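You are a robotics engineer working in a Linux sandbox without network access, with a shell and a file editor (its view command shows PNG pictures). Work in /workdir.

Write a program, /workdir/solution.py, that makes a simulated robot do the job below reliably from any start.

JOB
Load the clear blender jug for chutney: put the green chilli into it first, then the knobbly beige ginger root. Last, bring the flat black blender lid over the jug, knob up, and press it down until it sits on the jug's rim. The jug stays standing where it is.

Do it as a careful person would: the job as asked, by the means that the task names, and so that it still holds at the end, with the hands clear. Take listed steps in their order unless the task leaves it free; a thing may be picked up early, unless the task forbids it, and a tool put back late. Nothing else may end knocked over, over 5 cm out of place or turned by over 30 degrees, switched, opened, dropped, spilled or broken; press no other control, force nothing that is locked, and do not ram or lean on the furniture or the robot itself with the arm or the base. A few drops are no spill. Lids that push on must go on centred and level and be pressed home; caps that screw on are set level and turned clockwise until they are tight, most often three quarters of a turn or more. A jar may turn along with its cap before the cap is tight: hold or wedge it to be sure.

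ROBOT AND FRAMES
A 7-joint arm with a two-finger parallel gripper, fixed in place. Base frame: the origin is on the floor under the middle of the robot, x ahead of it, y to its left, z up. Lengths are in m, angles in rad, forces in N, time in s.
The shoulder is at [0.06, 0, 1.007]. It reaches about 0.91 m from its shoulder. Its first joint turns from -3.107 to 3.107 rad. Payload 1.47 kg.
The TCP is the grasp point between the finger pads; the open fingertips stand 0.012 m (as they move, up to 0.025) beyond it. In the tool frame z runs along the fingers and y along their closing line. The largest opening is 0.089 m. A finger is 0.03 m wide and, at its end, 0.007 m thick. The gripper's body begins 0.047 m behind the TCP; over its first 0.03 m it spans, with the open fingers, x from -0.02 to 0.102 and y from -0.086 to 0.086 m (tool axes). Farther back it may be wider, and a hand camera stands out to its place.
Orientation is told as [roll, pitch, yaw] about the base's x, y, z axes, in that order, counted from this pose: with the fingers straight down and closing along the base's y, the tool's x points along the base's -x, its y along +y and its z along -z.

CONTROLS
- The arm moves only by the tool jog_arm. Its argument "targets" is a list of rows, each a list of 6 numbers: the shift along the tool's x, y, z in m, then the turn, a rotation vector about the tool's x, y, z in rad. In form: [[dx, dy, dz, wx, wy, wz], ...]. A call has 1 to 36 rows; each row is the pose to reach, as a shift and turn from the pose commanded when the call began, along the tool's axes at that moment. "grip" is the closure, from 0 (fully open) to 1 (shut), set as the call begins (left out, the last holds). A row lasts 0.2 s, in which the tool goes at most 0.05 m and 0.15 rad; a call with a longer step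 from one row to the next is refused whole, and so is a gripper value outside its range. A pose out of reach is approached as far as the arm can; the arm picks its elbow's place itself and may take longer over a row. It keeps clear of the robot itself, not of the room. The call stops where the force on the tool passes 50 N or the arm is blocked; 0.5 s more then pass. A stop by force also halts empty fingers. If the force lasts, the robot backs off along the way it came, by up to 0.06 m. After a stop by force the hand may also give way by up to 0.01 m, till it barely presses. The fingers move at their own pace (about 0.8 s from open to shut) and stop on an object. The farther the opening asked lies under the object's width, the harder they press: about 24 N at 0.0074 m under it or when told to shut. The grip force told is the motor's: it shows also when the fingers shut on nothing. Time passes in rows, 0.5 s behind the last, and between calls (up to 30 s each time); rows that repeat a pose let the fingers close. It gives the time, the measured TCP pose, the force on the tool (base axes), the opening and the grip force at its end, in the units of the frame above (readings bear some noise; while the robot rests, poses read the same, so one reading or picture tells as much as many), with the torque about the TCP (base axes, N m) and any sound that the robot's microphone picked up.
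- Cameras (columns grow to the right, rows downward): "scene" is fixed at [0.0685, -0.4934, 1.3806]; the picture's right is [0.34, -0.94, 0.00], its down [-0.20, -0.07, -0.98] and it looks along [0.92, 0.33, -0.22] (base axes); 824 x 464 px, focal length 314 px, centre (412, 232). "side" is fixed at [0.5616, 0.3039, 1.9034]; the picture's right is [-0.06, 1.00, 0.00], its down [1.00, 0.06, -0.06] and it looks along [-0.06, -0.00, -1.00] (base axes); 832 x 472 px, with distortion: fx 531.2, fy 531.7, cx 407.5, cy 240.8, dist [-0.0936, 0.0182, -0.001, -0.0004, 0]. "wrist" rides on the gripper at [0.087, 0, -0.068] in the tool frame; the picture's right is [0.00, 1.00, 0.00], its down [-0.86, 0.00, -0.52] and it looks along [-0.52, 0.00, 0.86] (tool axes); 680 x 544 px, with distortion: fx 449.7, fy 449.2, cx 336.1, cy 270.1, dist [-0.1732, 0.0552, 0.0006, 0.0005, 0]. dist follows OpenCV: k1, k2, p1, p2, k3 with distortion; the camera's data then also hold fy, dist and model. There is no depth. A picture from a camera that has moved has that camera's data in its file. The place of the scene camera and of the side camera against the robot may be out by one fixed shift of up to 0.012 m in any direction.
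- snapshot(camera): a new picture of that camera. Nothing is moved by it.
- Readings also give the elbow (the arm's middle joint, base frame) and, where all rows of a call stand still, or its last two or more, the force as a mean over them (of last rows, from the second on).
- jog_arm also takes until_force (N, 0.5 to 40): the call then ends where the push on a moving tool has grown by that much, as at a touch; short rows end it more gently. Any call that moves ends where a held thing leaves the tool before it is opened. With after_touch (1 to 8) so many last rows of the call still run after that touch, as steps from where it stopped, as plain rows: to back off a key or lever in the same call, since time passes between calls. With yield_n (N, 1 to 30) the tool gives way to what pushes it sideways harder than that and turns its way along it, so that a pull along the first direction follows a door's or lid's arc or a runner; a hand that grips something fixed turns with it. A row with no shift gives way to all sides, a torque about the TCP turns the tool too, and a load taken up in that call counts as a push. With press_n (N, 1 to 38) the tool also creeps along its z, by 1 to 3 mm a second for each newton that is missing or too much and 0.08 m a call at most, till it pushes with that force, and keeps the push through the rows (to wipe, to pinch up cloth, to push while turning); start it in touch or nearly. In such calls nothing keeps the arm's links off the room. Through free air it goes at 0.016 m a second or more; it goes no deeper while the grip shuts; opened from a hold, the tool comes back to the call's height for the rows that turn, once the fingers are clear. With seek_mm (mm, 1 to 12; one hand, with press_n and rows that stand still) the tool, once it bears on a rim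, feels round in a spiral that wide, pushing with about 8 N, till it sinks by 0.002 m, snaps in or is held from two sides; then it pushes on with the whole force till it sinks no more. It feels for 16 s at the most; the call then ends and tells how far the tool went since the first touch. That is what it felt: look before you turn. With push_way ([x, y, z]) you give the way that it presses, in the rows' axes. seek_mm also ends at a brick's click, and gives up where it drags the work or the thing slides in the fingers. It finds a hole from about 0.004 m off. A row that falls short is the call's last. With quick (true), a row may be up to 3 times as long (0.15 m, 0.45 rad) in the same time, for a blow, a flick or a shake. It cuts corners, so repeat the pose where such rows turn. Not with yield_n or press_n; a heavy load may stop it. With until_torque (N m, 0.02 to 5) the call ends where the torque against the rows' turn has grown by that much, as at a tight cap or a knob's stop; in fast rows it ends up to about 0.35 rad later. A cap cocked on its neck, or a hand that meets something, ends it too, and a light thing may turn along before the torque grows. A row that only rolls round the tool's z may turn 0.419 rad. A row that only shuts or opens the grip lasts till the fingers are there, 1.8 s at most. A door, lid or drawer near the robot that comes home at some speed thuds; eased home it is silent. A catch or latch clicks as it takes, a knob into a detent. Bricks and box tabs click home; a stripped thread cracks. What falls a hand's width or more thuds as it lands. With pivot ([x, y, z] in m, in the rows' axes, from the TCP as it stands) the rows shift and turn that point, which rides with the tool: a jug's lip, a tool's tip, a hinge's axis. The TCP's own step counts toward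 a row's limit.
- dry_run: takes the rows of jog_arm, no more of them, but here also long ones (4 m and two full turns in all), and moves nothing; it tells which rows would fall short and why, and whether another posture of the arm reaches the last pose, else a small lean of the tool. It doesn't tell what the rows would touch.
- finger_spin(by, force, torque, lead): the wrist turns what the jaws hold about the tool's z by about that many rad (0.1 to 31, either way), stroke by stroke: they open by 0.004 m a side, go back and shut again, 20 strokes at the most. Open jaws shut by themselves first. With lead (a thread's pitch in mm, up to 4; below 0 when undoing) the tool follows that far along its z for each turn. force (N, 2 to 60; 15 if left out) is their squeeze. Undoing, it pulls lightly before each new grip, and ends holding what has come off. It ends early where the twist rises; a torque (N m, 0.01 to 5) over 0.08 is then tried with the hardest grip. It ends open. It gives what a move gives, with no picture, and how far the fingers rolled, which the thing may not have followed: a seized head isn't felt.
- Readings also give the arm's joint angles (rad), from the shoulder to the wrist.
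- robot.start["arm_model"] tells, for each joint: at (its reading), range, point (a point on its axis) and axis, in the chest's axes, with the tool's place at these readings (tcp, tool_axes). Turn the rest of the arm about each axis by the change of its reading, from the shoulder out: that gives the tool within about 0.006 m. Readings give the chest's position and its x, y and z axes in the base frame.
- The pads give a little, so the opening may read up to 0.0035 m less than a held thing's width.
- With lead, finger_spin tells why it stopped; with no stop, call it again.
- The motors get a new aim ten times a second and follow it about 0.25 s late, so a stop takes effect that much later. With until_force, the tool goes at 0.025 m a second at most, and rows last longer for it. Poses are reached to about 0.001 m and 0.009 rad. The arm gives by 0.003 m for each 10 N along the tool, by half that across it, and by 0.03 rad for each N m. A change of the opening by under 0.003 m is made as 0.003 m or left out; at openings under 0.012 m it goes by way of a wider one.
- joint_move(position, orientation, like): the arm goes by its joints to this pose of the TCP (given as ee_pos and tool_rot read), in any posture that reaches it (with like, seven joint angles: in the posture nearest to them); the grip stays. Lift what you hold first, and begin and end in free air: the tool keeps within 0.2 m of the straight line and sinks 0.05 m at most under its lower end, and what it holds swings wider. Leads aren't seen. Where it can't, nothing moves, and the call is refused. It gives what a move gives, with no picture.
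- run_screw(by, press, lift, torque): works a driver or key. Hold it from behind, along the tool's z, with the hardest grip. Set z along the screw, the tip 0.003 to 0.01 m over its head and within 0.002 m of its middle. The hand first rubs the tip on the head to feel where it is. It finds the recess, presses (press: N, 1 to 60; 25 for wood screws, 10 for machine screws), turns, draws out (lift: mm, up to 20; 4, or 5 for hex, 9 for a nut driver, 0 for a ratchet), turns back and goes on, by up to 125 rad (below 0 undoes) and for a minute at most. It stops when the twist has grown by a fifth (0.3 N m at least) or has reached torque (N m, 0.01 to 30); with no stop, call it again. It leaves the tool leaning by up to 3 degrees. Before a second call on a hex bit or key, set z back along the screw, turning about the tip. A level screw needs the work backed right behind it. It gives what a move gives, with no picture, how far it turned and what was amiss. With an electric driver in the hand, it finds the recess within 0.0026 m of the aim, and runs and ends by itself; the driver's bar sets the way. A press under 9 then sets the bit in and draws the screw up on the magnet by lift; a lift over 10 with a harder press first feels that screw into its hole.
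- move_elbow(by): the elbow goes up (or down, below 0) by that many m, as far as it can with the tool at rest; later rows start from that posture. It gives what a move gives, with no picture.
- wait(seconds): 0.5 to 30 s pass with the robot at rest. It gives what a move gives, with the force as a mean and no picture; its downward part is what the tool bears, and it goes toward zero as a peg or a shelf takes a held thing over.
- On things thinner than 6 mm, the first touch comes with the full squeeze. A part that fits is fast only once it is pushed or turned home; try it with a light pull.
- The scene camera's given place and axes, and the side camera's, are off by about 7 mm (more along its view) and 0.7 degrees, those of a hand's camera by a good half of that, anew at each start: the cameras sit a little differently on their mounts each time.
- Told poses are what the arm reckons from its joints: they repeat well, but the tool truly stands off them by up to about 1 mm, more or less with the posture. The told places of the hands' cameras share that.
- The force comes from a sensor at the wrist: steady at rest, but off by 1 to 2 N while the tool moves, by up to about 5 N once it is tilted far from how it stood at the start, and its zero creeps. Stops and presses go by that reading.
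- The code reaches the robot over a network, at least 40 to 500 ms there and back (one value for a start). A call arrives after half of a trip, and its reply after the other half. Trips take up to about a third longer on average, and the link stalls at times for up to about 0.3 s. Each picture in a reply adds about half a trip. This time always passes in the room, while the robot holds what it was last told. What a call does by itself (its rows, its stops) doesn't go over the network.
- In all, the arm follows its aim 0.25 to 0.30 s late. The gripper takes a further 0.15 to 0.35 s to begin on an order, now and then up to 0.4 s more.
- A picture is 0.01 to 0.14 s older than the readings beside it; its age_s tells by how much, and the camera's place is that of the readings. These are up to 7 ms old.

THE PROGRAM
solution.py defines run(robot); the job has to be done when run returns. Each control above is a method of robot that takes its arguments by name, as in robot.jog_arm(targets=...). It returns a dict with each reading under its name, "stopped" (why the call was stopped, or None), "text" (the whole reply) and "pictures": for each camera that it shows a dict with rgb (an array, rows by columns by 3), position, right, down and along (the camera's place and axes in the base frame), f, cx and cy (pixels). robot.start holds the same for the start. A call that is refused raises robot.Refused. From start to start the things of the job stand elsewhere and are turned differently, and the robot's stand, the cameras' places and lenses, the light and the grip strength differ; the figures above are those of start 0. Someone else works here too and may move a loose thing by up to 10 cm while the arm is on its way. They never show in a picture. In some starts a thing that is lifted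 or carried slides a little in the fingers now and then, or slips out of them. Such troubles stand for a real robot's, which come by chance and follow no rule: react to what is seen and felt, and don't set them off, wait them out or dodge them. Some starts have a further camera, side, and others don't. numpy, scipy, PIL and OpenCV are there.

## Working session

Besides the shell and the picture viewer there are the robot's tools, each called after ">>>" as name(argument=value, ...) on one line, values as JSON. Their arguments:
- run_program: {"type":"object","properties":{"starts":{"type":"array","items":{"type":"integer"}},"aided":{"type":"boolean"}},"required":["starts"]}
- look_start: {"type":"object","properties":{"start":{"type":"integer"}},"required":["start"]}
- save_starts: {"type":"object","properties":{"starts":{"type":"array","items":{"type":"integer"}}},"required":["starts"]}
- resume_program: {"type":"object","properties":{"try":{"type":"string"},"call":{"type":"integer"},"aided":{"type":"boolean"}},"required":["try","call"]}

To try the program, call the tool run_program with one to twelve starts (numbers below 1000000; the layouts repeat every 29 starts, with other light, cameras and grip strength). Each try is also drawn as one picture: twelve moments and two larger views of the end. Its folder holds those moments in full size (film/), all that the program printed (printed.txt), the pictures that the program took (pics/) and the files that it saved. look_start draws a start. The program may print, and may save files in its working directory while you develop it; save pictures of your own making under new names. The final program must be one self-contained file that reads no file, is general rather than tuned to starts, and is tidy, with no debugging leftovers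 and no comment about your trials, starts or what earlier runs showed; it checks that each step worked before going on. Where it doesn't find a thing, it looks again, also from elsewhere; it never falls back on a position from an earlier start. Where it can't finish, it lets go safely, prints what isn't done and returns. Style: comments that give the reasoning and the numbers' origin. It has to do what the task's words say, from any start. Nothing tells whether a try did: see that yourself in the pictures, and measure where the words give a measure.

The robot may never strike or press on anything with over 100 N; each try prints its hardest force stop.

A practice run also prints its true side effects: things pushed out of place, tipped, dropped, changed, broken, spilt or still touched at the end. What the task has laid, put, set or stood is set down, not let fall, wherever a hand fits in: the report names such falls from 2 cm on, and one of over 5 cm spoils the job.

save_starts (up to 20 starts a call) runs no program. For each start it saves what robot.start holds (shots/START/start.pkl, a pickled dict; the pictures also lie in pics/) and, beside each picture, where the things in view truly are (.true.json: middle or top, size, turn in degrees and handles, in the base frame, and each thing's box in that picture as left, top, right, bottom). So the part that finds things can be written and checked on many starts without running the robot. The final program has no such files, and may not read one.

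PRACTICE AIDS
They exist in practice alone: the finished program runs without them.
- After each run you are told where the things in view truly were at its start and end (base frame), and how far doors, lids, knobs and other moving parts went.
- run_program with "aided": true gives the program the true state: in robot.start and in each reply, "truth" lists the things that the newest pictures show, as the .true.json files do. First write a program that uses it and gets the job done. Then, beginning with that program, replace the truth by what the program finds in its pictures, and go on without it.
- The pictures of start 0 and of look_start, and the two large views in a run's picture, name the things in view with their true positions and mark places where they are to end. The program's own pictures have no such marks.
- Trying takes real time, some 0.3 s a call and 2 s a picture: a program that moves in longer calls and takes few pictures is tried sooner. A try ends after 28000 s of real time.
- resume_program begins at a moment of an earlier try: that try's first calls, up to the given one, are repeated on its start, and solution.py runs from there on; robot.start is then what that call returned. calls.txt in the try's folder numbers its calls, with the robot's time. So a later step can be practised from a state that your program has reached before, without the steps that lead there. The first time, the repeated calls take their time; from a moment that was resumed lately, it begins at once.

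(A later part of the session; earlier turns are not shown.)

```bash
cd /workdir && ls dev && wc -l dev/core.py && sed -n 1,420p dev/core.py
```

```text
base.py
cal.pkl
core.py
core_v1.py
core_v2.py
e1.py
e2.py
ed.py
ex1.py
ex2.py
ex3.py
ex4.py
ex5.py
hook_food.py
hook_lid.py
lg.sh
load.py
mp.py
ms.sh
rec.py
t1.py
t2.py
t3.py
t4.py
t5.py
t6.py
t7.py
t8.py
vis.py
wrap.py
1360 dev/core.py
"""Load the blender jug: the chilli goes in, then the ginger, then the lid is pressed on.

Everything is found with the wrist camera, the only one that can be brought close.  A survey
calibrates that camera and maps the worktop; every thing is looked at again right before the
hand acts on it, and every step is checked by finger gap, touch and picture.

A pose is [x, y, z, roll, lean, heading]: heading is the compass direction of the hand's camera
side, lean swings the fingers toward that side, roll swings them along their closing line.
"""
import copy
import itertools

import cv2
import numpy as np
from scipy import ndimage
from scipy.optimize import least_squares
from scipy.spatial import cKDTree
from scipy.spatial.transform import Rotation

# ---- The things' shapes (m), measured in rectified wrist pictures -------------------------------
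# Circles that show as edges: (radius, height over the thing's foot, weight in the match).
JUG_RINGS = ((0.0295, 0.028, 1.0),      # steel hub
             (0.047, 0.022, 0.7),       # black foot
             (0.059, 0.062, 0.5),       # where the bowl turns into the wall
             (0.0695, 0.205, 1.0),      # rim, outside
             (0.0665, 0.205, 0.5))      # rim, inside
LID_RINGS = ((0.072, 0.0215, 1.0),      # edge
             (0.024, 0.035, 0.7))       # knob
LID_PLUG_RING = ((0.060, 0.039, 1.0),)  # shows when the lid lies upside down
JUG_MATCH = 0.27            # part of the jug matches its rings by 0.3 or more, other things by less
JUG_HEIGHT = 0.205
JUG_WALL = ((0.022, 0.032, 0.062, 0.205), (0.047, 0.051, 0.059, 0.0695))    # heights, radii
# The handle's middle line as (distance from the jug's axis, height), and its tube's radius.
HANDLE = np.array([(0.072, 0.177), (0.098, 0.173), (0.109, 0.158), (0.109, 0.100),
                   (0.100, 0.088), (0.072, 0.072)])
HANDLE_TUBE = 0.0085
LID_RADIUS, LID_HEIGHT = 0.073, 0.039
LID_SHOULDER = 0.0245       # the lid's top beside the knob, over its foot
LID_PLUG = 0.012            # how deep the plug under the lid sinks into the jug
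KNOB = 0.050                # the knob's width between the pads
# Per food: its thickness, its area (m^2) and length from above, how steeply it is held over the jug
# and whether it is tender.  The chilli is as long as the jug is wide, so it would jam if it went in
# level, and it is hollow, so the jaws' full 20 to 30 N may crush it.
FOODS = {"chilli": dict(thick=0.015, area=15.5e-4, length=0.112, slope=0.75, tender=True),
         "ginger": dict(thick=0.026, area=38.5e-4, length=0.097, slope=0.35, tender=False)}
UTENSIL = 0.03              # how high the utensils on the worktop lie
STOVE = 0.17                # how high the stove stands with what is on it

# ---- The hand (tool frame), from the robot's description and pictures of it ---------------------
FULL_GAP = 0.089
CAMERA = np.array([0.087, 0.0, -0.068])
CAMERA_TILT = 0.544         # at this lean the camera looks straight down: atan(0.52 / 0.86)
FINGERS_DOWN = np.diag([-1.0, 1.0, -1.0])
UP = np.array([0.0, 0.0, 1.0])
TOUCH = 3.5                 # N; a moving tool's force reading is off by up to 2 N
SKIM = 0.0015               # m between fingertips and worktop, whose height is known to 1 mm
ATTEMPTS = 14               # per thing; enough even if every other carry slips
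PRESS = 15.0                # N; firm, yet its sideways part stays too small to shove the jug


class Setback(Exception):
    """A step went wrong in a way that looking again and retrying may mend."""


class GiveUp(Exception):
    """The job can't be finished."""


# ==== Geometry ===================================================================================

def wrap(angle):
    return (angle + np.pi) % (2 * np.pi) - np.pi


def compass(angle):
    return np.array([np.cos(angle), np.sin(angle), 0.0])


def axes_of(pose):
    """The tool's axes as columns; takes one pose or an array of them."""
    angles = np.asarray(pose)[..., 3:] + [0, 0, np.pi]
    return Rotation.from_euler("xyz", angles).as_matrix() @ FINGERS_DOWN


def tipped(pose, pivot, normal):
    """The pose turned about the pivot by the least turn that takes the vertical to the normal."""
    axis = np.cross(UP, normal)
    turn = Rotation.from_rotvec(axis * tilt_of(normal) / (np.linalg.norm(axis) + 1e-12)).as_matrix()
    roll, lean, yaw = Rotation.from_matrix(turn @ axes_of(pose) @ FINGERS_DOWN).as_euler("xyz")
    return np.r_[pivot + turn @ (pose[:3] - pivot), roll, lean, pose[5] + wrap(yaw - np.pi - pose[5])]


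def moved(pose, shift):
    return np.r_[pose[:3] + shift, pose[3:]]


def steps(way, shift, turn):
    """Poses along straight legs through the given ones, at most so far apart."""
    out = []
    for a, b in zip(way, way[1:]):
        n = max(np.linalg.norm((b - a)[:3]) / shift, np.abs((b - a)[3:]).sum() / turn, 1)
        out += list(np.linspace(a, b, int(np.ceil(n)) + 1)[1:])
    return np.array(out)


def tip_reach(gap):
    """How far the fingertips stand beyond the TCP: they ride on links of 0.055 m, which gives
    the described 0.012 m when open and 0.025 m at the most."""
    return np.sqrt(0.055 ** 2 - (gap / 2 - 0.009) ** 2) - 0.030


def hand_spheres(gap):
    """Spheres (x, y, z, radius) that fill the hand at this opening."""
    tip, half = tip_reach(gap), gap / 2
    rods = [((0.037, 0, -0.125, 0.006), (0.093, 0, -0.083, 0.006)),        # camera's stalk
            ((0.093, 0, -0.083, 0.021), (0.093, 0, -0.083, 0.021)),        # camera
            ((-0.040, 0, -0.090, 0.022), (-0.040, 0, -0.106, 0.022)),      # box opposite to it
            ((0, 0, -0.150, 0.046), (0, 0, -0.280, 0.046))]                # wrist
    for side in (-1, 1):
        for x in (-0.0115, 0, 0.0115):                                     # finger
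            rods += [((x, side * (half + 0.0035), tip - 0.0035, 0.0035),
                      (x, side * (half + 0.0035), tip - 0.015, 0.0035)),
                     ((x * 0.8, side * (half + 0.006), tip - 0.020, 0.006),
                      (x * 0.7, side * (half + 0.009), tip - 0.046, 0.009))]
        elbow = (0, side * (0.046 + 0.38 * gap), -0.024 - 0.51 * gap, 0.008)
        rods += [((0, side * (half + 0.012), tip - 0.046, 0.008), elbow),  # knuckles
                 (elbow, (0, side * 0.040, -0.085, 0.008))]
        for x, y in itertools.product((-1, 1), (0.013, 0.039)):            # body
            rods.append(((x * 0.012, side * y, -0.059, 0.013), (x * 0.023, side * y * 0.8, -0.140, 0.016)))
    out = []
    for a, b in np.array(rods, float):
        out += list(np.linspace(a, b, int(np.linalg.norm((b - a)[:3]) / a[3]) + 2))
    return np.array(out)


def handle_line(foot, angle, count=40):
    """Points along the middle of the jug's handle, for one direction of it or several."""
    run_ = np.r_[0, np.cumsum(np.linalg.norm(np.diff(HANDLE, axis=0), axis=1))]
    at = np.linspace(0, run_[-1], count)
    out, height = np.interp(at, run_, HANDLE[:, 0]), np.interp(at, run_, HANDLE[:, 1])
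    angle = np.asarray(angle)[..., None]
    return foot + np.stack(np.broadcast_arrays(out * np.cos(angle), out * np.sin(angle), height), -1)


def circles(feet, normals, radius, height, count=120):
    """One circle of points about each foot, square to its normal: (feet, count, 3)."""
    u = np.cross(normals, [0.6, 0.8, 0.0])
    u /= np.linalg.norm(u, axis=-1, keepdims=True)
    v = np.cross(normals, u)
    t = np.linspace(0, 2 * np.pi, count, endpoint=False)[:, None]
    return (feet + height * normals)[:, None] + radius * (np.cos(t) * u[:, None] + np.sin(t) * v[:, None])


def beside_and_over(beside, over):
    """The distance from an upright cylinder, given how far a point is beside it and over it."""
    return np.where((beside > 0) & (over > 0), np.hypot(beside, over), np.maximum(beside, over))


def tilt_of(normal):
    return float(np.arccos(np.clip(normal[2], -1, 1)))


# ==== Pictures ===================================================================================

class View:
    """A wrist picture with its camera, and a mask of the pixels that the hand leaves free."""

    def __init__(self, picture, pose, gap, mount):
        self.rgb = np.ascontiguousarray(picture["rgb"])
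        self.height, self.width = self.rgb.shape[:2]
        self.told_at = np.array(picture["position"], float)
        told = np.column_stack([picture["right"], picture["down"], picture["along"]])
        self.told_axes = Rotation.from_matrix(told).as_matrix()
        self.K = np.array([[picture["f"], 0, picture["cx"]],
                           [0, picture.get("fy", picture["f"]), picture["cy"]], [0, 0, 1]], float)
        self.dist = np.array(picture.get("dist", np.zeros(5)), float)
        self.pose, self.gap = pose, gap
        # In log brightness, an edge on the black things counts as much as one on the floor.
        self.log = np.log(cv2.GaussianBlur(self.rgb.astype(np.float32).mean(2), (0, 0), 0.7) + 8)
        self.remount(mount)

    def remount(self, mount):
        """Correct the told place by the mount's error: a turn and a shift in the camera's axes."""
        self.axes = self.told_axes @ Rotation.from_rotvec(mount[:3]).as_matrix()
        self.at = self.told_at + self.told_axes @ mount[3:6]
        self.free = np.ones((self.height, self.width), bool)
        tip, tool = tip_reach(self.gap), axes_of(self.pose)
        for side in (-1, 1):
            # A finger and its knuckle as two boxes, 0.003 m larger than they are.
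            for thick, end, back in ((0.015, tip + 0.003, -0.03), (0.043, tip - 0.038, -0.045)):
                box = itertools.product((-0.018, 0.018), side * (self.gap / 2 + np.array([-0.003, thick])),
                                        (end, back))
                self.hide(self.pose[:3] + np.array(list(box)) @ tool.T)

    def hide(self, points):
        """Mask out what the hull of these points covers."""
        mask = self.free.astype(np.uint8)
        cv2.fillConvexPoly(mask, cv2.convexHull(self.project(points).astype(np.int32)), 0)
        self.free, self.fields = mask > 0, {}

    def without(self, mask):
        """A copy of the view in which these pixels, and the edges round them, don't count."""
        view = copy.copy(self)
        view.free, view.fields = self.free & ~ndimage.binary_dilation(mask, iterations=3), {}
        return view

    def project(self, points):
        local = (points - self.at) @ self.axes
        depth = np.maximum(local[..., 2], 1e-3)
        x, y = local[..., 0] / depth, local[..., 1] / depth
        k1, k2, p1, p2, k3 = self.dist
        r2 = np.minimum(x * x + y * y, 1.5)     # the lens model only holds within the picture
        k = 1 + r2 * (k1 + r2 * (k2 + r2 * k3))
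        u = self.K[0, 0] * (x * k + 2 * p1 * x * y + p2 * (r2 + 2 * x * x)) + self.K[0, 2]
        v = self.K[1, 1] * (y * k + 2 * p2 * x * y + p1 * (r2 + 2 * y * y)) + self.K[1, 2]
        return np.clip(np.stack([u, v], -1), -5000, 5000).astype(np.float32)

    def rays(self, pixels):
        """The pixels' directions in the camera's axes."""
        flat = cv2.undistortPointsIter(np.array(pixels, float).reshape(-1, 1, 2), self.K, self.dist, None, None,
                                       (cv2.TERM_CRITERIA_COUNT, 20, 0)).reshape(-1, 2)
        return np.c_[flat, np.ones(len(flat))]

    def on_level(self, pixels, z):
        way = self.rays(pixels) @ self.axes.T
        return self.at + way * ((z - self.at[2]) / np.minimum(way[:, 2], -1e-6))[:, None]

    def read(self, mask, pixels):
        """A mask's values at these pixels; False outside the picture."""
        u, v = np.rint(pixels[..., 0]).astype(int), np.rint(pixels[..., 1]).astype(int)
        inside = (u >= 2) & (v >= 2) & (u < self.width - 2) & (v < self.height - 2)
        return inside & mask[np.clip(v, 0, self.height - 1), np.clip(u, 0, self.width - 1)]

    def sees(self, pixels):
        return self.read(self.free, pixels)

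    def plan(self, image, grid, z):
        """The image as a plan of the level z, and where that plan is valid."""
        pixels = self.project(np.dstack([grid, np.full(grid.shape[:2], z)]))
        return cv2.remap(image, pixels, None, cv2.INTER_LINEAR, borderMode=cv2.BORDER_REPLICATE), self.sees(pixels)

    def agreement(self, pixels, tangents, blur=0):
        """How well the picture's edges run along the tangents: 1 along, -1 across, 0 on average
        in noise.  Strength hardly counts, so the jug's faint rim weighs as much as its hub."""
        if blur not in self.fields:
            image = cv2.GaussianBlur(self.log, (0, 0), blur) if blur else self.log
            self.fields[blur] = np.dstack(edge_field(image, 0.012 / (1 + blur), self.free))
        field = cv2.remap(self.fields[blur], pixels, None, cv2.INTER_LINEAR)
        x, y = tangents[..., 0], tangents[..., 1]
        return (field[..., 0] * (y * y - x * x) - 2 * field[..., 1] * x * y) / (x * x + y * y + 1e-12)


def edge_field(image, grain, valid):
    """Cosine and sine of twice the gradient's direction, fading out under the grain's level."""
    gx, gy = cv2.Sobel(image, cv2.CV_32F, 1, 0) / 8, cv2.Sobel(image, cv2.CV_32F, 0, 1) / 8
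    scale = (valid / (gx * gx + gy * gy + grain ** 2)).astype(np.float32)
    return (gx * gx - gy * gy) * scale, 2 * gx * gy * scale


def plan_grid(centre, half, cell):
    line = np.arange(-half, half, cell)
    return np.dstack(np.meshgrid(centre[0] + line, centre[1] + line))


def calibrate(views):
    """The camera mount's error and the worktop's height, from features shared by the views.

    The told mount is off by about 4 mm and 0.4 degrees, and the lid has only 4 mm of play.  The
    right mount makes the rays to a feature meet, and most features lie on one level: the worktop.
    """
    sift = cv2.SIFT_create(3000, contrastThreshold=0.015)
    features = []
    for view in views:
        grey = (16 * np.sqrt(view.rgb.mean(2))).astype(np.uint8)       # lifts the dark speckle
        points, marks = sift.detectAndCompute(grey, view.free.astype(np.uint8))
        features.append((view.rays([p.pt for p in points]), marks) if len(points) > 10 else None)
    pairs = []
    for (i, a), (j, b) in itertools.combinations([f for f in enumerate(features) if f[1]], 2):
        for best, second in cv2.BFMatcher().knnMatch(a[1], b[1], k=2):
            if best.distance < 0.8 * second.distance:
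                pairs.append((i, j, a[0][best.queryIdx], b[0][best.trainIdx]))
    if len(pairs) < 200:
        raise Setback("the pictures share too few features")
    first, second, ray_a, ray_b = map(np.array, zip(*pairs))
    told_at, told_axes = np.array([v.told_at for v in views]), np.array([v.told_axes for v in views])

    def meet(x):
        """Per pair: height and range where the rays pass, by how much they miss each other, and
        how far apart they hit the level x[6]."""
        at, axes = told_at + told_axes @ x[3:6], told_axes @ Rotation.from_rotvec(x[:3]).as_matrix()
        a, b = np.einsum("nij,nj->ni", axes[first], ray_a), np.einsum("nij,nj->ni", axes[second], ray_b)
        base, across = at[second] - at[first], np.cross(a, b)
        size = np.linalg.norm(across, axis=1) + 1e-9
        reach = (np.cross(base, b) * across).sum(1) / size ** 2
        hits = [at[k] + ray * ((x[6] - at[k, 2]) / ray[:, 2])[:, None] for k, ray in ((first, a), (second, b))]
        return at[first, 2] + reach * a[:, 2], reach, (base * across).sum(1) / size, (hits[0] - hits[1])[:, :2]

    x = np.zeros(7)
    heights, reach, miss, _ = meet(x)
    heights = heights[(abs(miss) < 0.015) & (reach > 0.15) & (reach < 0.9)]    # not floor, not hand
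    if len(heights) < 100:
        raise Setback("no worktop shows in the pictures")
    x[6] = heights[np.argmax([(abs(heights - z) < 0.008).sum() for z in heights])]
    for tolerance in (0.015, 0.006, 0.003, 0.002):
        _, reach, miss, apart = meet(x)
        level = np.linalg.norm(apart, axis=1) < tolerance
        other = ~level & (abs(miss) < tolerance) & (reach > 0.15) & (reach < 1.6)

        def errors(y):
            # Each in units of its spread: half a pixel, one pixel, and the mount's described error.
            _, _, missed, split = meet(y)
            return np.r_[split[level].ravel() / 0.0007, missed[other] / (0.002 * reach[other]),
                         y[:3] / 0.005, y[3:6] / 0.003]

        x = least_squares(errors, x, loss="soft_l1", x_scale=0.005).x
    if level.sum() < 60:
        raise Setback("the camera's calibration doesn't settle")
    return x[:6], x[6]


def tall_things(views, top, centre, home, low_things):
    """Points round the centre, from 0.05 m to the stove's height, where something may stand.

    Space is free where a camera looked through it onto the worktop's speckle as a second view
    shows it too, onto one of the low things, or onto the floor between the worktop and home.
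    """
    half, cell = 0.45, 0.0015
    grid, speckle, valids = plan_grid(centre, half, cell), [], []
    for view in views:
        plan, valid = view.plan(view.log, grid, top)
        fine = cv2.GaussianBlur(plan, (0, 0), 0.7) - cv2.GaussianBlur(plan, (0, 0), 3)
        speckle.append(fine / np.sqrt(cv2.GaussianBlur(fine * fine, (0, 0), 4) + 0.004 ** 2) * valid)
        valids.append(valid[2::4, 2::4])
    grid, cell = grid[2::4, 2::4], 4 * cell
    bare = np.zeros((len(views),) + grid.shape[:2], bool)
    for (i, a), (j, b) in itertools.combinations(enumerate(speckle), 2):
        # Bare worktop correlates by about 0.8, anything else by under 0.4.
        alike = cv2.GaussianBlur(cv2.resize(a * b, grid.shape[1::-1], interpolation=cv2.INTER_AREA), (0, 0), 1.7)
        bare[[i, j]] |= ndimage.binary_opening(alike > 0.5, iterations=2)
    out = np.linalg.norm(grid - home[:2], axis=-1)
    sector = np.rint((np.arctan2(grid[..., 1] - home[1], grid[..., 0] - home[0]) + np.pi) / 0.03).astype(int)
    edge = np.full(sector.max() + 1, np.inf)
    np.minimum.at(edge, sector[bare.any(0)], out[bare.any(0)])
    floor, apart = out < edge[sector] + 0.02, np.linalg.norm(grid - centre[:2], axis=-1)
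    known = floor | np.any([np.linalg.norm(grid - p[:2], axis=-1) < 0.085 for p in low_things], 0)
    # Closing the masks by 0.03 m fills the strips that thin utensils leave in them.
    disc = cv2.getStructuringElement(cv2.MORPH_ELLIPSE, (11, 11))
    clear = [cv2.morphologyEx((b | known).astype(np.uint8), cv2.MORPH_CLOSE, disc) * v for b, v in zip(bare, valids)]
    near, points = grid[(apart < 0.2) & ~floor], []
    for height in np.arange(0.05, STOVE + 0.001, 0.01):
        free = np.zeros(len(near), bool)
        for view, mask in zip(views, clear):
            behind = view.at[:2] + (near - view.at[:2]) / (1 - height / (view.at[2] - top))
            free |= ndimage.map_coordinates(mask, ((behind - grid[0, 0]) / cell).T[::-1], order=0) > 0
        points.append(np.c_[near[~free], np.full((~free).sum(), top + height)])
    return np.vstack(points)


def ring_match(views, rings, feet, normals=UP, blur=0):
    """For each foot: the summed edge agreement along the rings, and how many views' worth of them
    was visible."""
    feet = np.atleast_2d(feet)
    normals = np.broadcast_to(normals, feet.shape)
    total, seen, whole = np.zeros(len(feet)), np.zeros(len(feet)), sum(ring[2] for ring in rings)
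    for (radius, height, weight), view in itertools.product(rings, views):
        pixels = view.project(circles(feet, normals, radius, height))
        tangents = np.roll(pixels, -1, 1) - np.roll(pixels, 1, 1)
        total += weight / whole * view.agreement(pixels, tangents, blur).mean(1)
        seen += weight / whole * view.sees(pixels).mean(1)
    return total, seen


def ring_refine(views, rings, foot, normal=UP):
    """The best foot within 4 mm on the same level, its match (0.6 to 0.8 for the thing itself,
    under 0.35 for anything else) and the share of the rings seen."""
    feet = foot + np.mgrid[-10:11, -10:11, 0:1].reshape(3, -1).T * 0.0004
    total, seen = ring_match(views, rings, feet, normal)
    weight, best = np.maximum(total - 0.75 * total.max(), 0) + 1e-12, total.argmax()
    # The added 0.1 keeps a scrap of a ring from passing for the whole thing.
    return weight @ feet / weight.sum(), total[best] / (seen[best] + 0.1), seen[best]


def ring_search(views, rings, centre, half):
    """The foot of the upright thing with these rings on the centre's level, or None."""
    cell = 0.0015                               # about a pixel from the survey's height
    grid = plan_grid(centre, half + 0.075, cell)
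    total, seen = np.zeros((2,) + grid.shape[:2], np.float32)
    for radius, height, weight in rings:
        size = int(radius / cell) + 2
        y, x = np.mgrid[-size:size + 1, -size:size + 1].astype(np.float32)
        square = x * x + y * y + 1e-6
        ring = np.exp(-0.5 * ((np.sqrt(square) - radius / cell) / 0.6) ** 2)
        ring *= weight / sum(r[2] for r in rings) / ring.sum()
        sums = np.zeros((3,) + grid.shape[:2], np.float32)
        for view in views:
            plan, valid = view.plan(view.log, grid, centre[2] + height)
            sums += np.array([*edge_field(plan, 0.015, valid), valid], np.float32)
        parts = [cv2.filter2D(part, -1, ring * kernel, borderType=cv2.BORDER_CONSTANT)
                 for part, kernel in zip(sums, ((x * x - y * y) / square, 2 * x * y / square, 1))]
        total, seen = total + parts[0] + parts[1], seen + parts[2]
    score, found = total / (seen + 0.5), []
    for _ in range(3):
        row, column = np.unravel_index(score.argmax(), score.shape)
        foot, match, share = ring_refine(views, rings, np.r_[grid[row, column], centre[2]])
        if match > 0.42 and share > 0.35:
            found.append((match * share / (share + 0.5), foot))
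        cv2.circle(score, (int(column), int(row)), 12, -1, -1)
    return max(found, key=lambda f: f[0])[1] if found else None


def handle_direction(views, foot):
    """The compass direction in which both flanks of the handle's tube show best."""
    angles = np.radians(np.arange(0, 360, 2.0))
    line = handle_line(foot, angles)
    along = np.gradient(line, axis=1)
    total, seen = 0, 0
    for view, side in itertools.product(views, (-1, 1)):
        across = np.cross(along, line - view.at)
        flank = line + side * HANDLE_TUBE * across / np.linalg.norm(across, axis=-1, keepdims=True)
        pixels = view.project(flank)
```

```bash
cd /workdir && sed -n 420,860p dev/core.py
```

```text
        pixels = view.project(flank)
        total = total + view.agreement(pixels, view.project(flank + along) - pixels).mean(1)
        seen = seen + view.sees(pixels).mean(1)
    return angles[np.argmax(total / (seen + 1))]


def fit_lid(views, foot, normal, shift, tilt):
    """The lid's foot, normal and match near a guess that may be off by so much shift and tilt.

    A random search that narrows in on the best matches, first in blurred pictures, where an edge
    draws from farther off.
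    """
    random = np.random.default_rng(0)
    u = np.cross(normal, [0.6, 0.8, 0.0])
    u /= np.linalg.norm(u)
    sideways = np.array([u, np.cross(normal, u)])
    # The lid is varied about the middle of its edge, so that shift and tilt hardly mix.
    edge = LID_RINGS[0][1]

    def lids(x):
        normals = normal + x[:, 3:] @ sideways
        normals /= np.linalg.norm(normals, axis=1, keepdims=True)
        return foot + edge * (normal - normals) + x[:, :3], normals

    spread = np.array([shift] * 3 + [tilt] * 2) / 2
    mean, cover = np.zeros(5), np.diag(spread ** 2)
    for blur in (4, 4, 4, 2, 2, 2, 0, 0, 0, 0, 0):
        x = random.multivariate_normal(mean, cover, 1500)
        total, seen = ring_match(views, LID_RINGS, *lids(x), blur)
        best = x[np.argsort(-total / (seen + 0.1))[:40]]
        mean, cover = best.mean(0), 2.5 * np.cov(best.T) + np.diag((spread / 200) ** 2)
    feet, normals = lids(mean[None])
    total, seen = ring_match(views, LID_RINGS, feet, normals)
    return feet[0], normals[0], total[0] / (seen[0] + 0.1)


def worktop_colour(views):
    """The colour of the dark grey that fills most of the pictures; it shows the colour cast."""
    pixels = np.vstack([v.rgb[::4, ::4][v.free[::4, ::4]] for v in views]).astype(np.float32)
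    dark = pixels[pixels.mean(1) < np.percentile(pixels.mean(1), 60)]
    return np.median(dark, axis=0) + 1


def food_mask(view, name, grey):
    """Pixels of the food's colour.  Without the cast, red : green : blue is about 0.5 : 1 : 0.37
    on the chilli and 1.2 : 1 : 0.64 on the ginger; the bounds lie halfway to grey and to wood."""
    red, green, blue = cv2.split(cv2.GaussianBlur(view.rgb, (0, 0), 0.8) / (grey / grey.mean()) + 2)
    if name == "chilli":
        return (green > 1.18 * red) & (green > 1.3 * blue) & (green > 22)
    return (red > 1.38 * blue) & (green > 1.22 * blue) & (red > 1.04 * green) & (red < 1.42 * green) & (red > 60)


def food_blobs(view, name, grey):
    """The outlines, in pixels, of the patches that have the food's colour."""
    mask = (food_mask(view, name, grey) & view.free).astype(np.uint8)
    mask = cv2.morphologyEx(mask, cv2.MORPH_CLOSE, np.ones((3, 3), np.uint8))
    blobs = []
    for outline in cv2.findContours(mask, cv2.RETR_EXTERNAL, cv2.CHAIN_APPROX_NONE)[0]:
        if cv2.contourArea(outline) < 150:
            continue
        inside = cv2.drawContours(np.zeros_like(mask), [outline], 0, 1, -1) > 0
        # The ginger is twice as bright as the worktop or more; oil has its hue but is dark.
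        if name == "chilli" or np.median(view.rgb[inside, 0]) > 1.9 * grey[0]:
            blobs.append(outline[:, 0].astype(float))
    return blobs


class Food:
    """A food's outline on the level of its middle, from its outline in a view."""

    def __init__(self, name, view, pixels, z):
        self.name, self.view, self.pixels = name, view, pixels
        self.outline = view.on_level(pixels, z)
        moments = cv2.moments((self.outline[:, :2] * 1000).astype(np.float32))
        self.area = max(moments["m00"], 1e-6) / 1e6
        self.middle = np.array([moments["m10"] / self.area / 1e9, moments["m01"] / self.area / 1e9, z])
        self.angle = 0.5 * np.arctan2(2 * moments["mu11"], moments["mu20"] - moments["mu02"])
        self.length = np.ptp(self.outline @ compass(self.angle))
        self.whole = all(view.sees(pixels + step).all() for step in itertools.product((-3, 3), repeat=2))

    def likeness(self):
        """1 at the food's own size, 0.6 at a quarter more or less area or a sixth in length."""
        own = FOODS[self.name]
        off = np.log(self.area / own["area"]) / 0.25, np.log(self.length / own["length"] + 1e-6) / 0.17
        return np.exp(-0.5 * np.square(off).sum())

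    def core(self):
        """Points at least 2 mm inside the outline: they show the food's colour from any side."""
        polygon = (self.outline[:, :2] * 1000).astype(np.float32)
        grid = plan_grid(self.middle, 0.07, 0.003).reshape(-1, 2)
        grid = grid[[cv2.pointPolygonTest(polygon, tuple(1000 * p), True) > 2 for p in grid]]
        return np.c_[grid, np.full(len(grid), self.middle[2])]


def find_food(views, name, grey, top, near=None):
    """The food on the worktop that most views agree on, as the view from most nearly above shows
    it, or None.  Things of its colour at other heights don't line up between the views."""
    z = top + FOODS[name]["thick"] / 2
    found = [Food(name, view, pixels, z) for view in views for pixels in food_blobs(view, name, grey)]
    found = [f for f in found if f.likeness() > 0.02 and (near is None or np.linalg.norm(f.middle - near) < 0.2)]
    groups = [[g for g in found if np.linalg.norm(g.middle - f.middle) < 0.025] for f in found]
    group = max(groups, key=lambda foods: sum(f.likeness() for f in foods), default=[])
    if sum(f.likeness() for f in group) < 0.1:
        return None
    return max(group, key=lambda f: f.whole + 0.5 * f.likeness() - 3 * np.linalg.norm((f.view.at - f.middle)[:2]))


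def coverage(view, name, grey, points):
    """The share of the visible points that show the food's colour."""
    pixels = view.project(points)
    pixels = pixels[view.sees(pixels)]
    return view.read(food_mask(view, name, grey), pixels).mean() if len(pixels) >= 5 else 0.0


def low_clutter(food, grey, top):
    """Points of the utensils near the food: whatever is strongly coloured, or thin and bright."""
    view, grid, level = food.view, plan_grid(food.middle, 0.1, 0.002), top + UTENSIL / 2
    plan, valid = view.plan(view.rgb, grid, level)
    plan = plan / (grey / grey.mean()) + 4
    light = cv2.GaussianBlur(plan.mean(2), (0, 0), 0.8)
    coloured = plan.max(2) > 1.6 * plan.min(2)
    glinting = light > 1.9 * ndimage.grey_opening(light, size=9)
    own = view.plan(food_mask(view, food.name, grey).astype(np.float32), grid, level)[0] > 0.2
    patches, _ = ndimage.label((coloured | glinting) & valid & ~ndimage.binary_dilation(own, iterations=2))
    # A patch of under 1 cm^2 is a glint on the worktop or the chilli's pale stalk.
    places = grid[(patches > 0) & (np.bincount(patches.ravel())[patches] > 25)]
    return np.vstack([np.c_[places, np.full(len(places), top + z)] for z in np.arange(UTENSIL, 0, -0.004)])


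def grips_on(food):
    """Ways to pinch the food, best first: (cost, middle, direction across the pads, width).

    A good pinch touches at two points that face each other, well inside the 0.03 m wide pads,
    on a line through the food's middle of mass.
    """
    grips = []
    for turn, slide in itertools.product(np.linspace(-0.5, 0.5, 11), np.linspace(-0.036, 0.036, 19)):
        along, across = compass(food.angle + turn), compass(food.angle + turn + np.pi / 2)
        x, y = (food.outline - food.middle) @ along - slide, (food.outline - food.middle) @ across
        under = abs(x) < 0.016
        if under.sum() < 8:
            continue
        x, y = x[under], y[under]
        left, right = x[y > y.max() - 0.0012], x[y < y.min() + 0.0012]
        width = np.ptp(y)
        skew = max(left.min() - right.max(), right.min() - left.max(), 0) / width
        outermost = max(abs(left).min(), abs(right).min())
        if 0.012 < width < FULL_GAP - 0.012:
            # A thin food is swung square to the pads, so only a thick one may be taken askew.
            askew = abs(turn) * (0.5 if width > 0.04 else 4)
            cost = abs(slide) / 0.02 + 4 * skew + max(outermost - 0.007, 0) / 0.008 + askew
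            grips.append((cost, food.middle + slide * along + across * (y.max() + y.min()) / 2, food.angle + turn, width))
    # Of grips within 7 mm and 0.2 rad of each other, the best stands for all.
    distinct = []
    for grip in sorted(grips, key=lambda grip: grip[0]):
        if all(np.linalg.norm(grip[1] - g[1]) > 0.007 or abs(grip[2] - g[2]) > 0.21 for g in distinct):
            distinct.append(grip)
    return distinct[:16]


def lowered(poses, gap, width, ground):
    """Poses with the TCP at a grip's middle, shifted so that the fingertips skim the ground with the
    pads on both sides of that middle; and how far each lets the fingertips reach past it."""
    tools, lean, height = axes_of(poses), abs(poses[:, 4]) + 1e-6, poses[:, 2] - ground - SKIM
    # A leaning pad stands on a corner.  The food goes in the middle of the pad's level cut at its
    # height, which runs from one long edge to the tip's edge or to the other long edge.
    behind = height * np.tan(lean)
    cut = (np.minimum(height / np.tan(lean), 0.03 / np.cos(lean) - behind) - behind) / 2
    side = np.where(poses[:, 4] > 0, -1.0, 1.0)
    in_pad = np.c_[side * (0.015 - cut * np.cos(lean) - height * np.sin(lean)), 0 * cut,
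                   tip_reach(width) + cut * np.sin(lean) - height * np.cos(lean)]
    places = poses[:, :3] - np.einsum("nij,nj->ni", tools, in_pad)
    corners = np.array([(x, y * (g / 2 + 0.007), tip_reach(g)) for g in (gap, width)
                        for x in (-0.015, 0.015) for y in (-1, 1)])
    rise = ground + SKIM - places[:, 2] - (tools[:, 2] @ corners.T).min(1)
    places -= tools[:, :, 2] * (rise / -tools[:, 2, 2])[:, None]
    return np.c_[places, poses[:, 3:]], height - rise


# ==== The arm ====================================================================================

class Arm:
    """Moves the hand through poses and keeps its last readings."""

    def __init__(self, robot):
        self.robot = robot
        model = robot.start["arm_model"]
        joints, tcp, along = np.array(model["point"]), np.array(model["tcp"]), np.array(model["axis"][6])
        chest = np.array(robot.start["chest axes"]).T
        self.shoulder = robot.start["chest position"] + chest @ joints[1]
        self.span = np.linalg.norm(joints[3] - joints[1]) + np.linalg.norm(joints[5] - joints[3])
        self.wrist_back = (tcp - joints[5]) @ along
        self.wrist_aside = np.linalg.norm(tcp - joints[5] - self.wrist_back * along)
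        self.note(robot.start)
        self.asked = self.gap           # the opening last asked for

    def note(self, reply):
        roll, lean, yaw = reply["tool_rot"]
        self.pose = np.r_[reply["ee_pos"], roll, lean, self.heading_at(reply["ee_pos"], yaw - np.pi)]
        self.gap, self.reply = reply["finger_gap"], reply
        return reply

    def bearing(self, point):
        return np.arctan2(point[1] - self.shoulder[1], point[0] - self.shoulder[0])

    def distance(self, points):
        return np.linalg.norm(np.asarray(points)[..., :2] - self.shoulder[:2], axis=-1)

    def heading_at(self, point, heading):
        """The last joint is in the middle of its range when the camera faces away from the robot,
        so headings are counted within half a turn of that."""
        return self.bearing(point) + wrap(heading - self.bearing(point))

    def around(self, bearing, distance, z, lean, turn=0.0):
        x, y, _ = self.shoulder + distance * compass(bearing)
        return np.array([x, y, z, 0, lean, bearing + turn])

    def wrists(self, poses):
        """Where the wrist joint is when it lies as near to the shoulder as it can."""
        along = axes_of(poses)[..., 2]
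        back = poses[..., :3] - self.wrist_back * along
        inward = self.shoulder - back
        inward = inward - along * (inward * along).sum(-1, keepdims=True)
        return back + self.wrist_aside * inward / np.linalg.norm(inward, axis=-1, keepdims=True)

    def spare_reach(self, poses):
        """How far the arm is from being stretched, or folded to under 0.28 m."""
        length = np.linalg.norm(self.wrists(poses) - self.shoulder, axis=-1)
        return np.minimum(self.span - length, length - 0.28)

    def rows(self, poses):
        tool = axes_of(self.pose)
        turns = Rotation.from_matrix(tool.T @ axes_of(poses)).as_rotvec()
        return np.c_[(poses[:, :3] - self.pose[:3]) @ tool, turns].tolist()

    def can_follow(self, way):
        reply = self.robot.dry_run(targets=self.rows(steps([self.pose, *way], 0.1, 0.3)[:36]))
        return "row" not in str(reply.get("would fall short", "")).split("(")[0]

    def follow(self, way, gently=False):
        """Go through these poses in free air."""
        # Rows count from the commanded pose, which a press leaves too deep; a second go mends that.
        for leg in (way, way[-1:]):
            poses = steps([self.pose, *leg], *((0.025, 0.08) if gently else (0.04, 0.125)))
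            poses = np.vstack([poses, poses[-1]])   # a row to settle in, so that pictures are sharp
            for start in range(0, len(poses), 36):
                self.note(self.robot.jog_arm(targets=self.rows(poses[start:start + 36])))
                if self.reply["stopped"]:
                    raise Setback("a move was stopped: " + self.reply["stopped"])
            if not self.misses(way[-1], 0.008):
                return
        raise Setback("the arm fell short of a pose")

    def misses(self, pose, limit):
        turn = Rotation.from_matrix(axes_of(self.pose).T @ axes_of(pose)).magnitude()
        return np.linalg.norm(self.pose[:3] - pose[:3]) > limit or turn > 10 * limit

    def settle(self, pose):
        """Take out what a long move leaves over: its rows count from a pose known to 0.009 rad."""
        for _ in range(2):
            if self.misses(pose, 0.0012):
                self.follow([pose])

    def feel(self, pose, step=0.003):
        """Creep to the pose; True if something was touched on the way.  The arm stops 0.25 s late,
        so at 3 mm a row it presses 4 mm, or about 12 N, past a touch."""
        poses = steps([self.pose, pose], step, 0.03)
        for start in range(0, len(poses), 36):
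            if self.note(self.robot.jog_arm(targets=self.rows(poses[start:start + 36]), until_force=TOUCH))["stopped"]:
                return True
        return False

    def press_down(self, force):
        way = (axes_of(self.pose).T @ -UP).tolist()
        return self.note(self.robot.jog_arm(targets=[[0.0] * 6] * 8, press_n=force, push_way=way))

    def set_gap(self, gap):
        self.asked = float(np.clip(gap, 0, FULL_GAP))
        self.note(self.robot.jog_arm(targets=[[0.0] * 6], grip=1 - self.asked / FULL_GAP))

    def pinch(self, gap):
        """Close from this opening on until the pads press with 8 N.  The jaws' smallest step, 3 mm,
        adds 12 N at the most, so the squeeze stays under 20 N."""
        while gap > 0.002:
            self.set_gap(gap)
            if self.reply["grip_force"] > 8:
                return
            gap -= 0.0031

    def rest(self):
        """Give fingers that have lost their load, and the load itself, a second to come to rest."""
        self.note(self.robot.wait(seconds=1.0))

    def holds(self):
        """Fingers that have lost their load go slack or shut, and no load is thinner than 6 mm."""
        return self.gap > 0.006 and self.reply["grip_force"] > 2

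    def swing_to(self, pose):
        """Go to a pose by the joints, into the posture with the elbow up and the wrist unwound."""
        like = [float(self.bearing(pose)), -0.2, 0.0, 1.8, 0.0, 1.0, float(self.bearing(pose) - pose[5])]
        orientation = [float(pose[3]), float(pose[4]), float(wrap(pose[5] + np.pi))]
        try:
            self.note(self.robot.joint_move(position=pose[:3].tolist(), orientation=orientation, like=like))
        except self.robot.Refused:
            self.follow([pose])


# ==== The job ====================================================================================

class Job:
    def __init__(self, robot):
        self.robot, self.arm = robot, Arm(robot)
        self.mount = np.zeros(6)
        self.top = self.grey = None     # the worktop's height and colour
        self.views = []                 # the survey's pictures
        self.jug = self.handle = None   # the jug's foot, and the direction of its handle
        self.jug_match = JUG_MATCH      # the match that bears out the jug's place in the next view
        self.tall = cKDTree(np.zeros((0, 3)))   # points of tall things round the last place of work
        self.places = {}                # where the loose things were last seen
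        self.load = None                # spheres of the held thing, in the tool frame
        self.lid_in_hand = None         # the held lid's foot and normal, in the tool frame
        self.taken_at = None            # the pose and the opening with which it was taken

    # ---- Moving clear of things -----------------------------------------------------------------

    def spheres(self, poses, gap):
        """The hand, its load and the wrist joint at these poses: middles and radii."""
        poses = np.atleast_2d(poses)
        body = hand_spheres(gap) if self.load is None else np.vstack([hand_spheres(gap), self.load])
        middles = poses[:, None, :3] + body[:, :3] @ axes_of(poses).transpose(0, 2, 1)
        return np.concatenate([middles, self.arm.wrists(poses)[:, None]], 1), np.r_[body[:, 3], 0.07]

    def room(self, poses, gap, hollow=False, lid=True):
        """Per pose, the clearance from the jug and the lid.  A hollow jug may be reached into."""
        points, radii = self.spheres(poses, gap)
        if self.jug is None:
            return points[..., 2].min(1) - (self.top + JUG_HEIGHT)
        local = points - self.jug
        out = np.hypot(local[..., 0], local[..., 1]) - np.interp(local[..., 2], *JUG_WALL)
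        out = abs(out + 0.002) - 0.002 if hollow else out
        clear = beside_and_over(out, local[..., 2] - JUG_HEIGHT)
        for point in handle_line(self.jug, self.handle, 14):
            clear = np.minimum(clear, np.linalg.norm(points - point, axis=-1) - HANDLE_TUBE - 0.002)
        if lid and "lid" in self.places:
            local = points - self.places["lid"]
            out = np.hypot(local[..., 0], local[..., 1]) - LID_RADIUS
            clear = np.minimum(clear, beside_and_over(out, local[..., 2] - LID_HEIGHT))
        return (clear - radii).min(1)

    def intrusion(self, poses, gap, obstacles, margin):
        """Per pose, how far the hand comes within the margin of a tree of obstacle points."""
        points, radii = self.spheres(poses, gap)
        distances, _ = obstacles.query(points, distance_upper_bound=radii.max() + margin)
        return np.maximum(margin + radii - distances, 0).max(1)

    def map_tall(self, place, view):
        """Map the tall things round a place, from the survey and a view from above it."""
        low_things = [place, *self.places.values()]
        self.tall = cKDTree(tall_things([*self.views, view], self.top, place, self.arm.shoulder, low_things))

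    def lifted(self, pose):
        """The pose raised until all of the hand and its load passes over the jug, and drawn in as
        far as the arm's reach asks."""
        points, radii = self.spheres(pose, self.arm.gap)
        pose = moved(pose, UP * max(self.top + JUG_HEIGHT + 0.04 - (points[0, :, 2] - radii).min(), 0))
        while self.arm.spare_reach(pose) < 0.006 and self.arm.distance(pose) > 0.55:
            pose = moved(pose, -0.005 * compass(self.arm.bearing(pose)))
        return pose

    def route(self, start, goal):
        """The simplest way that keeps 0.03 m from the jug and, if it can, from other tall things,
        or as far as its own ends do.  None if there is no such way."""
        def clearances(poses):
            return np.array([self.room(poses, self.arm.gap).min(),
                             0.032 - self.intrusion(poses, self.arm.gap, self.tall, 0.032).max()])

        back, ahead = (moved(pose, -0.08 * axes_of(pose)[:, 2]) for pose in (start, goal))
        ways = [[goal], [self.lifted(start), goal], [self.lifted(goal), goal],
                [self.lifted(start), self.lifted(goal), goal],
                [back, self.lifted(back), goal], [self.lifted(start), self.lifted(ahead), ahead, goal],
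                [back, self.lifted(back), self.lifted(ahead), ahead, goal]]
        wanted = np.minimum(0.03, clearances(np.array([start, goal])) - 0.002)
        rated = []
        for way in ways:
            poses = steps([start, *way], 0.01, 0.05)
            if self.arm.spare_reach(poses).min() > min(0.003, self.arm.spare_reach(start)):
                clear = np.minimum(clearances(poses), wanted)
                rated.append((*clear, -len(rated), way))
                if (clear >= wanted).all():
                    break
        if not rated or max(rated)[0] < min(wanted[0], 0.005):
            return None
        return max(rated)[-1]

    def go(self, goal):
        way = self.route(self.arm.pose, goal)
        if way is None:
            raise Setback("there is no clear way for the hand")
        self.arm.follow(way, gently=self.load is not None)
        self.check_hold()

    def check_hold(self):
        if self.load is None:
            return
        if self.arm.reply["grip_force"] < 5:        # a tapered thing has slid toward its thin end
            self.arm.pinch(self.arm.asked - 0.0031)
        if not self.arm.holds():
            self.load = None
            raise Setback("the load slipped out of the fingers")

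    # ---- Looking --------------------------------------------------------------------------------

    def snap(self, hide_load=True):
        view = View(self.robot.snapshot(camera="wrist")["pictures"]["wrist"], self.arm.pose, self.arm.gap, self.mount)
        if self.load is not None and hide_load:
            grown = np.vstack([self.load[:, :3] + step * self.load[:, 3:] for step in np.vstack([np.eye(3), -np.eye(3)])])
            view.hide(self.arm.pose[:3] + grown @ axes_of(self.arm.pose).T)
        return view

    def look_at(self, point, back=0.0, aside=0.0, height=0.40):
        """A view of a point from so high over the worktop, and as nearly so far toward the robot
        and to the left as the arm reaches.  From 0.40 m the fingertips stay 0.07 m over the jug.
        The point is put a little above the picture's middle, where the fingers don't cover it."""
        bearing = self.arm.bearing(point)
        for short in back + np.array(sorted(np.arange(-0.2, 0.4, 0.02), key=abs)):
            eye = np.r_[point[:2], self.top + height] - short * compass(bearing) + aside * compass(bearing + np.pi / 2)
            pose = np.r_[eye, 0, CAMERA_TILT + np.arctan2(short, eye[2] - point[2]) - 0.06, bearing]
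            pose = moved(pose, -axes_of(pose) @ CAMERA)
            if self.arm.spare_reach(pose) > 0.015:
                break
        self.go(pose)
        # Move by move the elbow drifts sideways, till the first joint meets its limit.
        if self.load is None and abs(self.arm.reply["joint angles"][2]) > 0.4:
            self.arm.swing_to(pose)
        return self.snap()

    def look_round(self, point):
        """Views of a point from above and from two sides, for what one view leaves open."""
        return [self.look_at(point, back, aside, 0.46) for back, aside in ((0, 0), (0.08, 0.1), (0.08, -0.1))]

    def sweep(self, bearings, lean=0.62):
```

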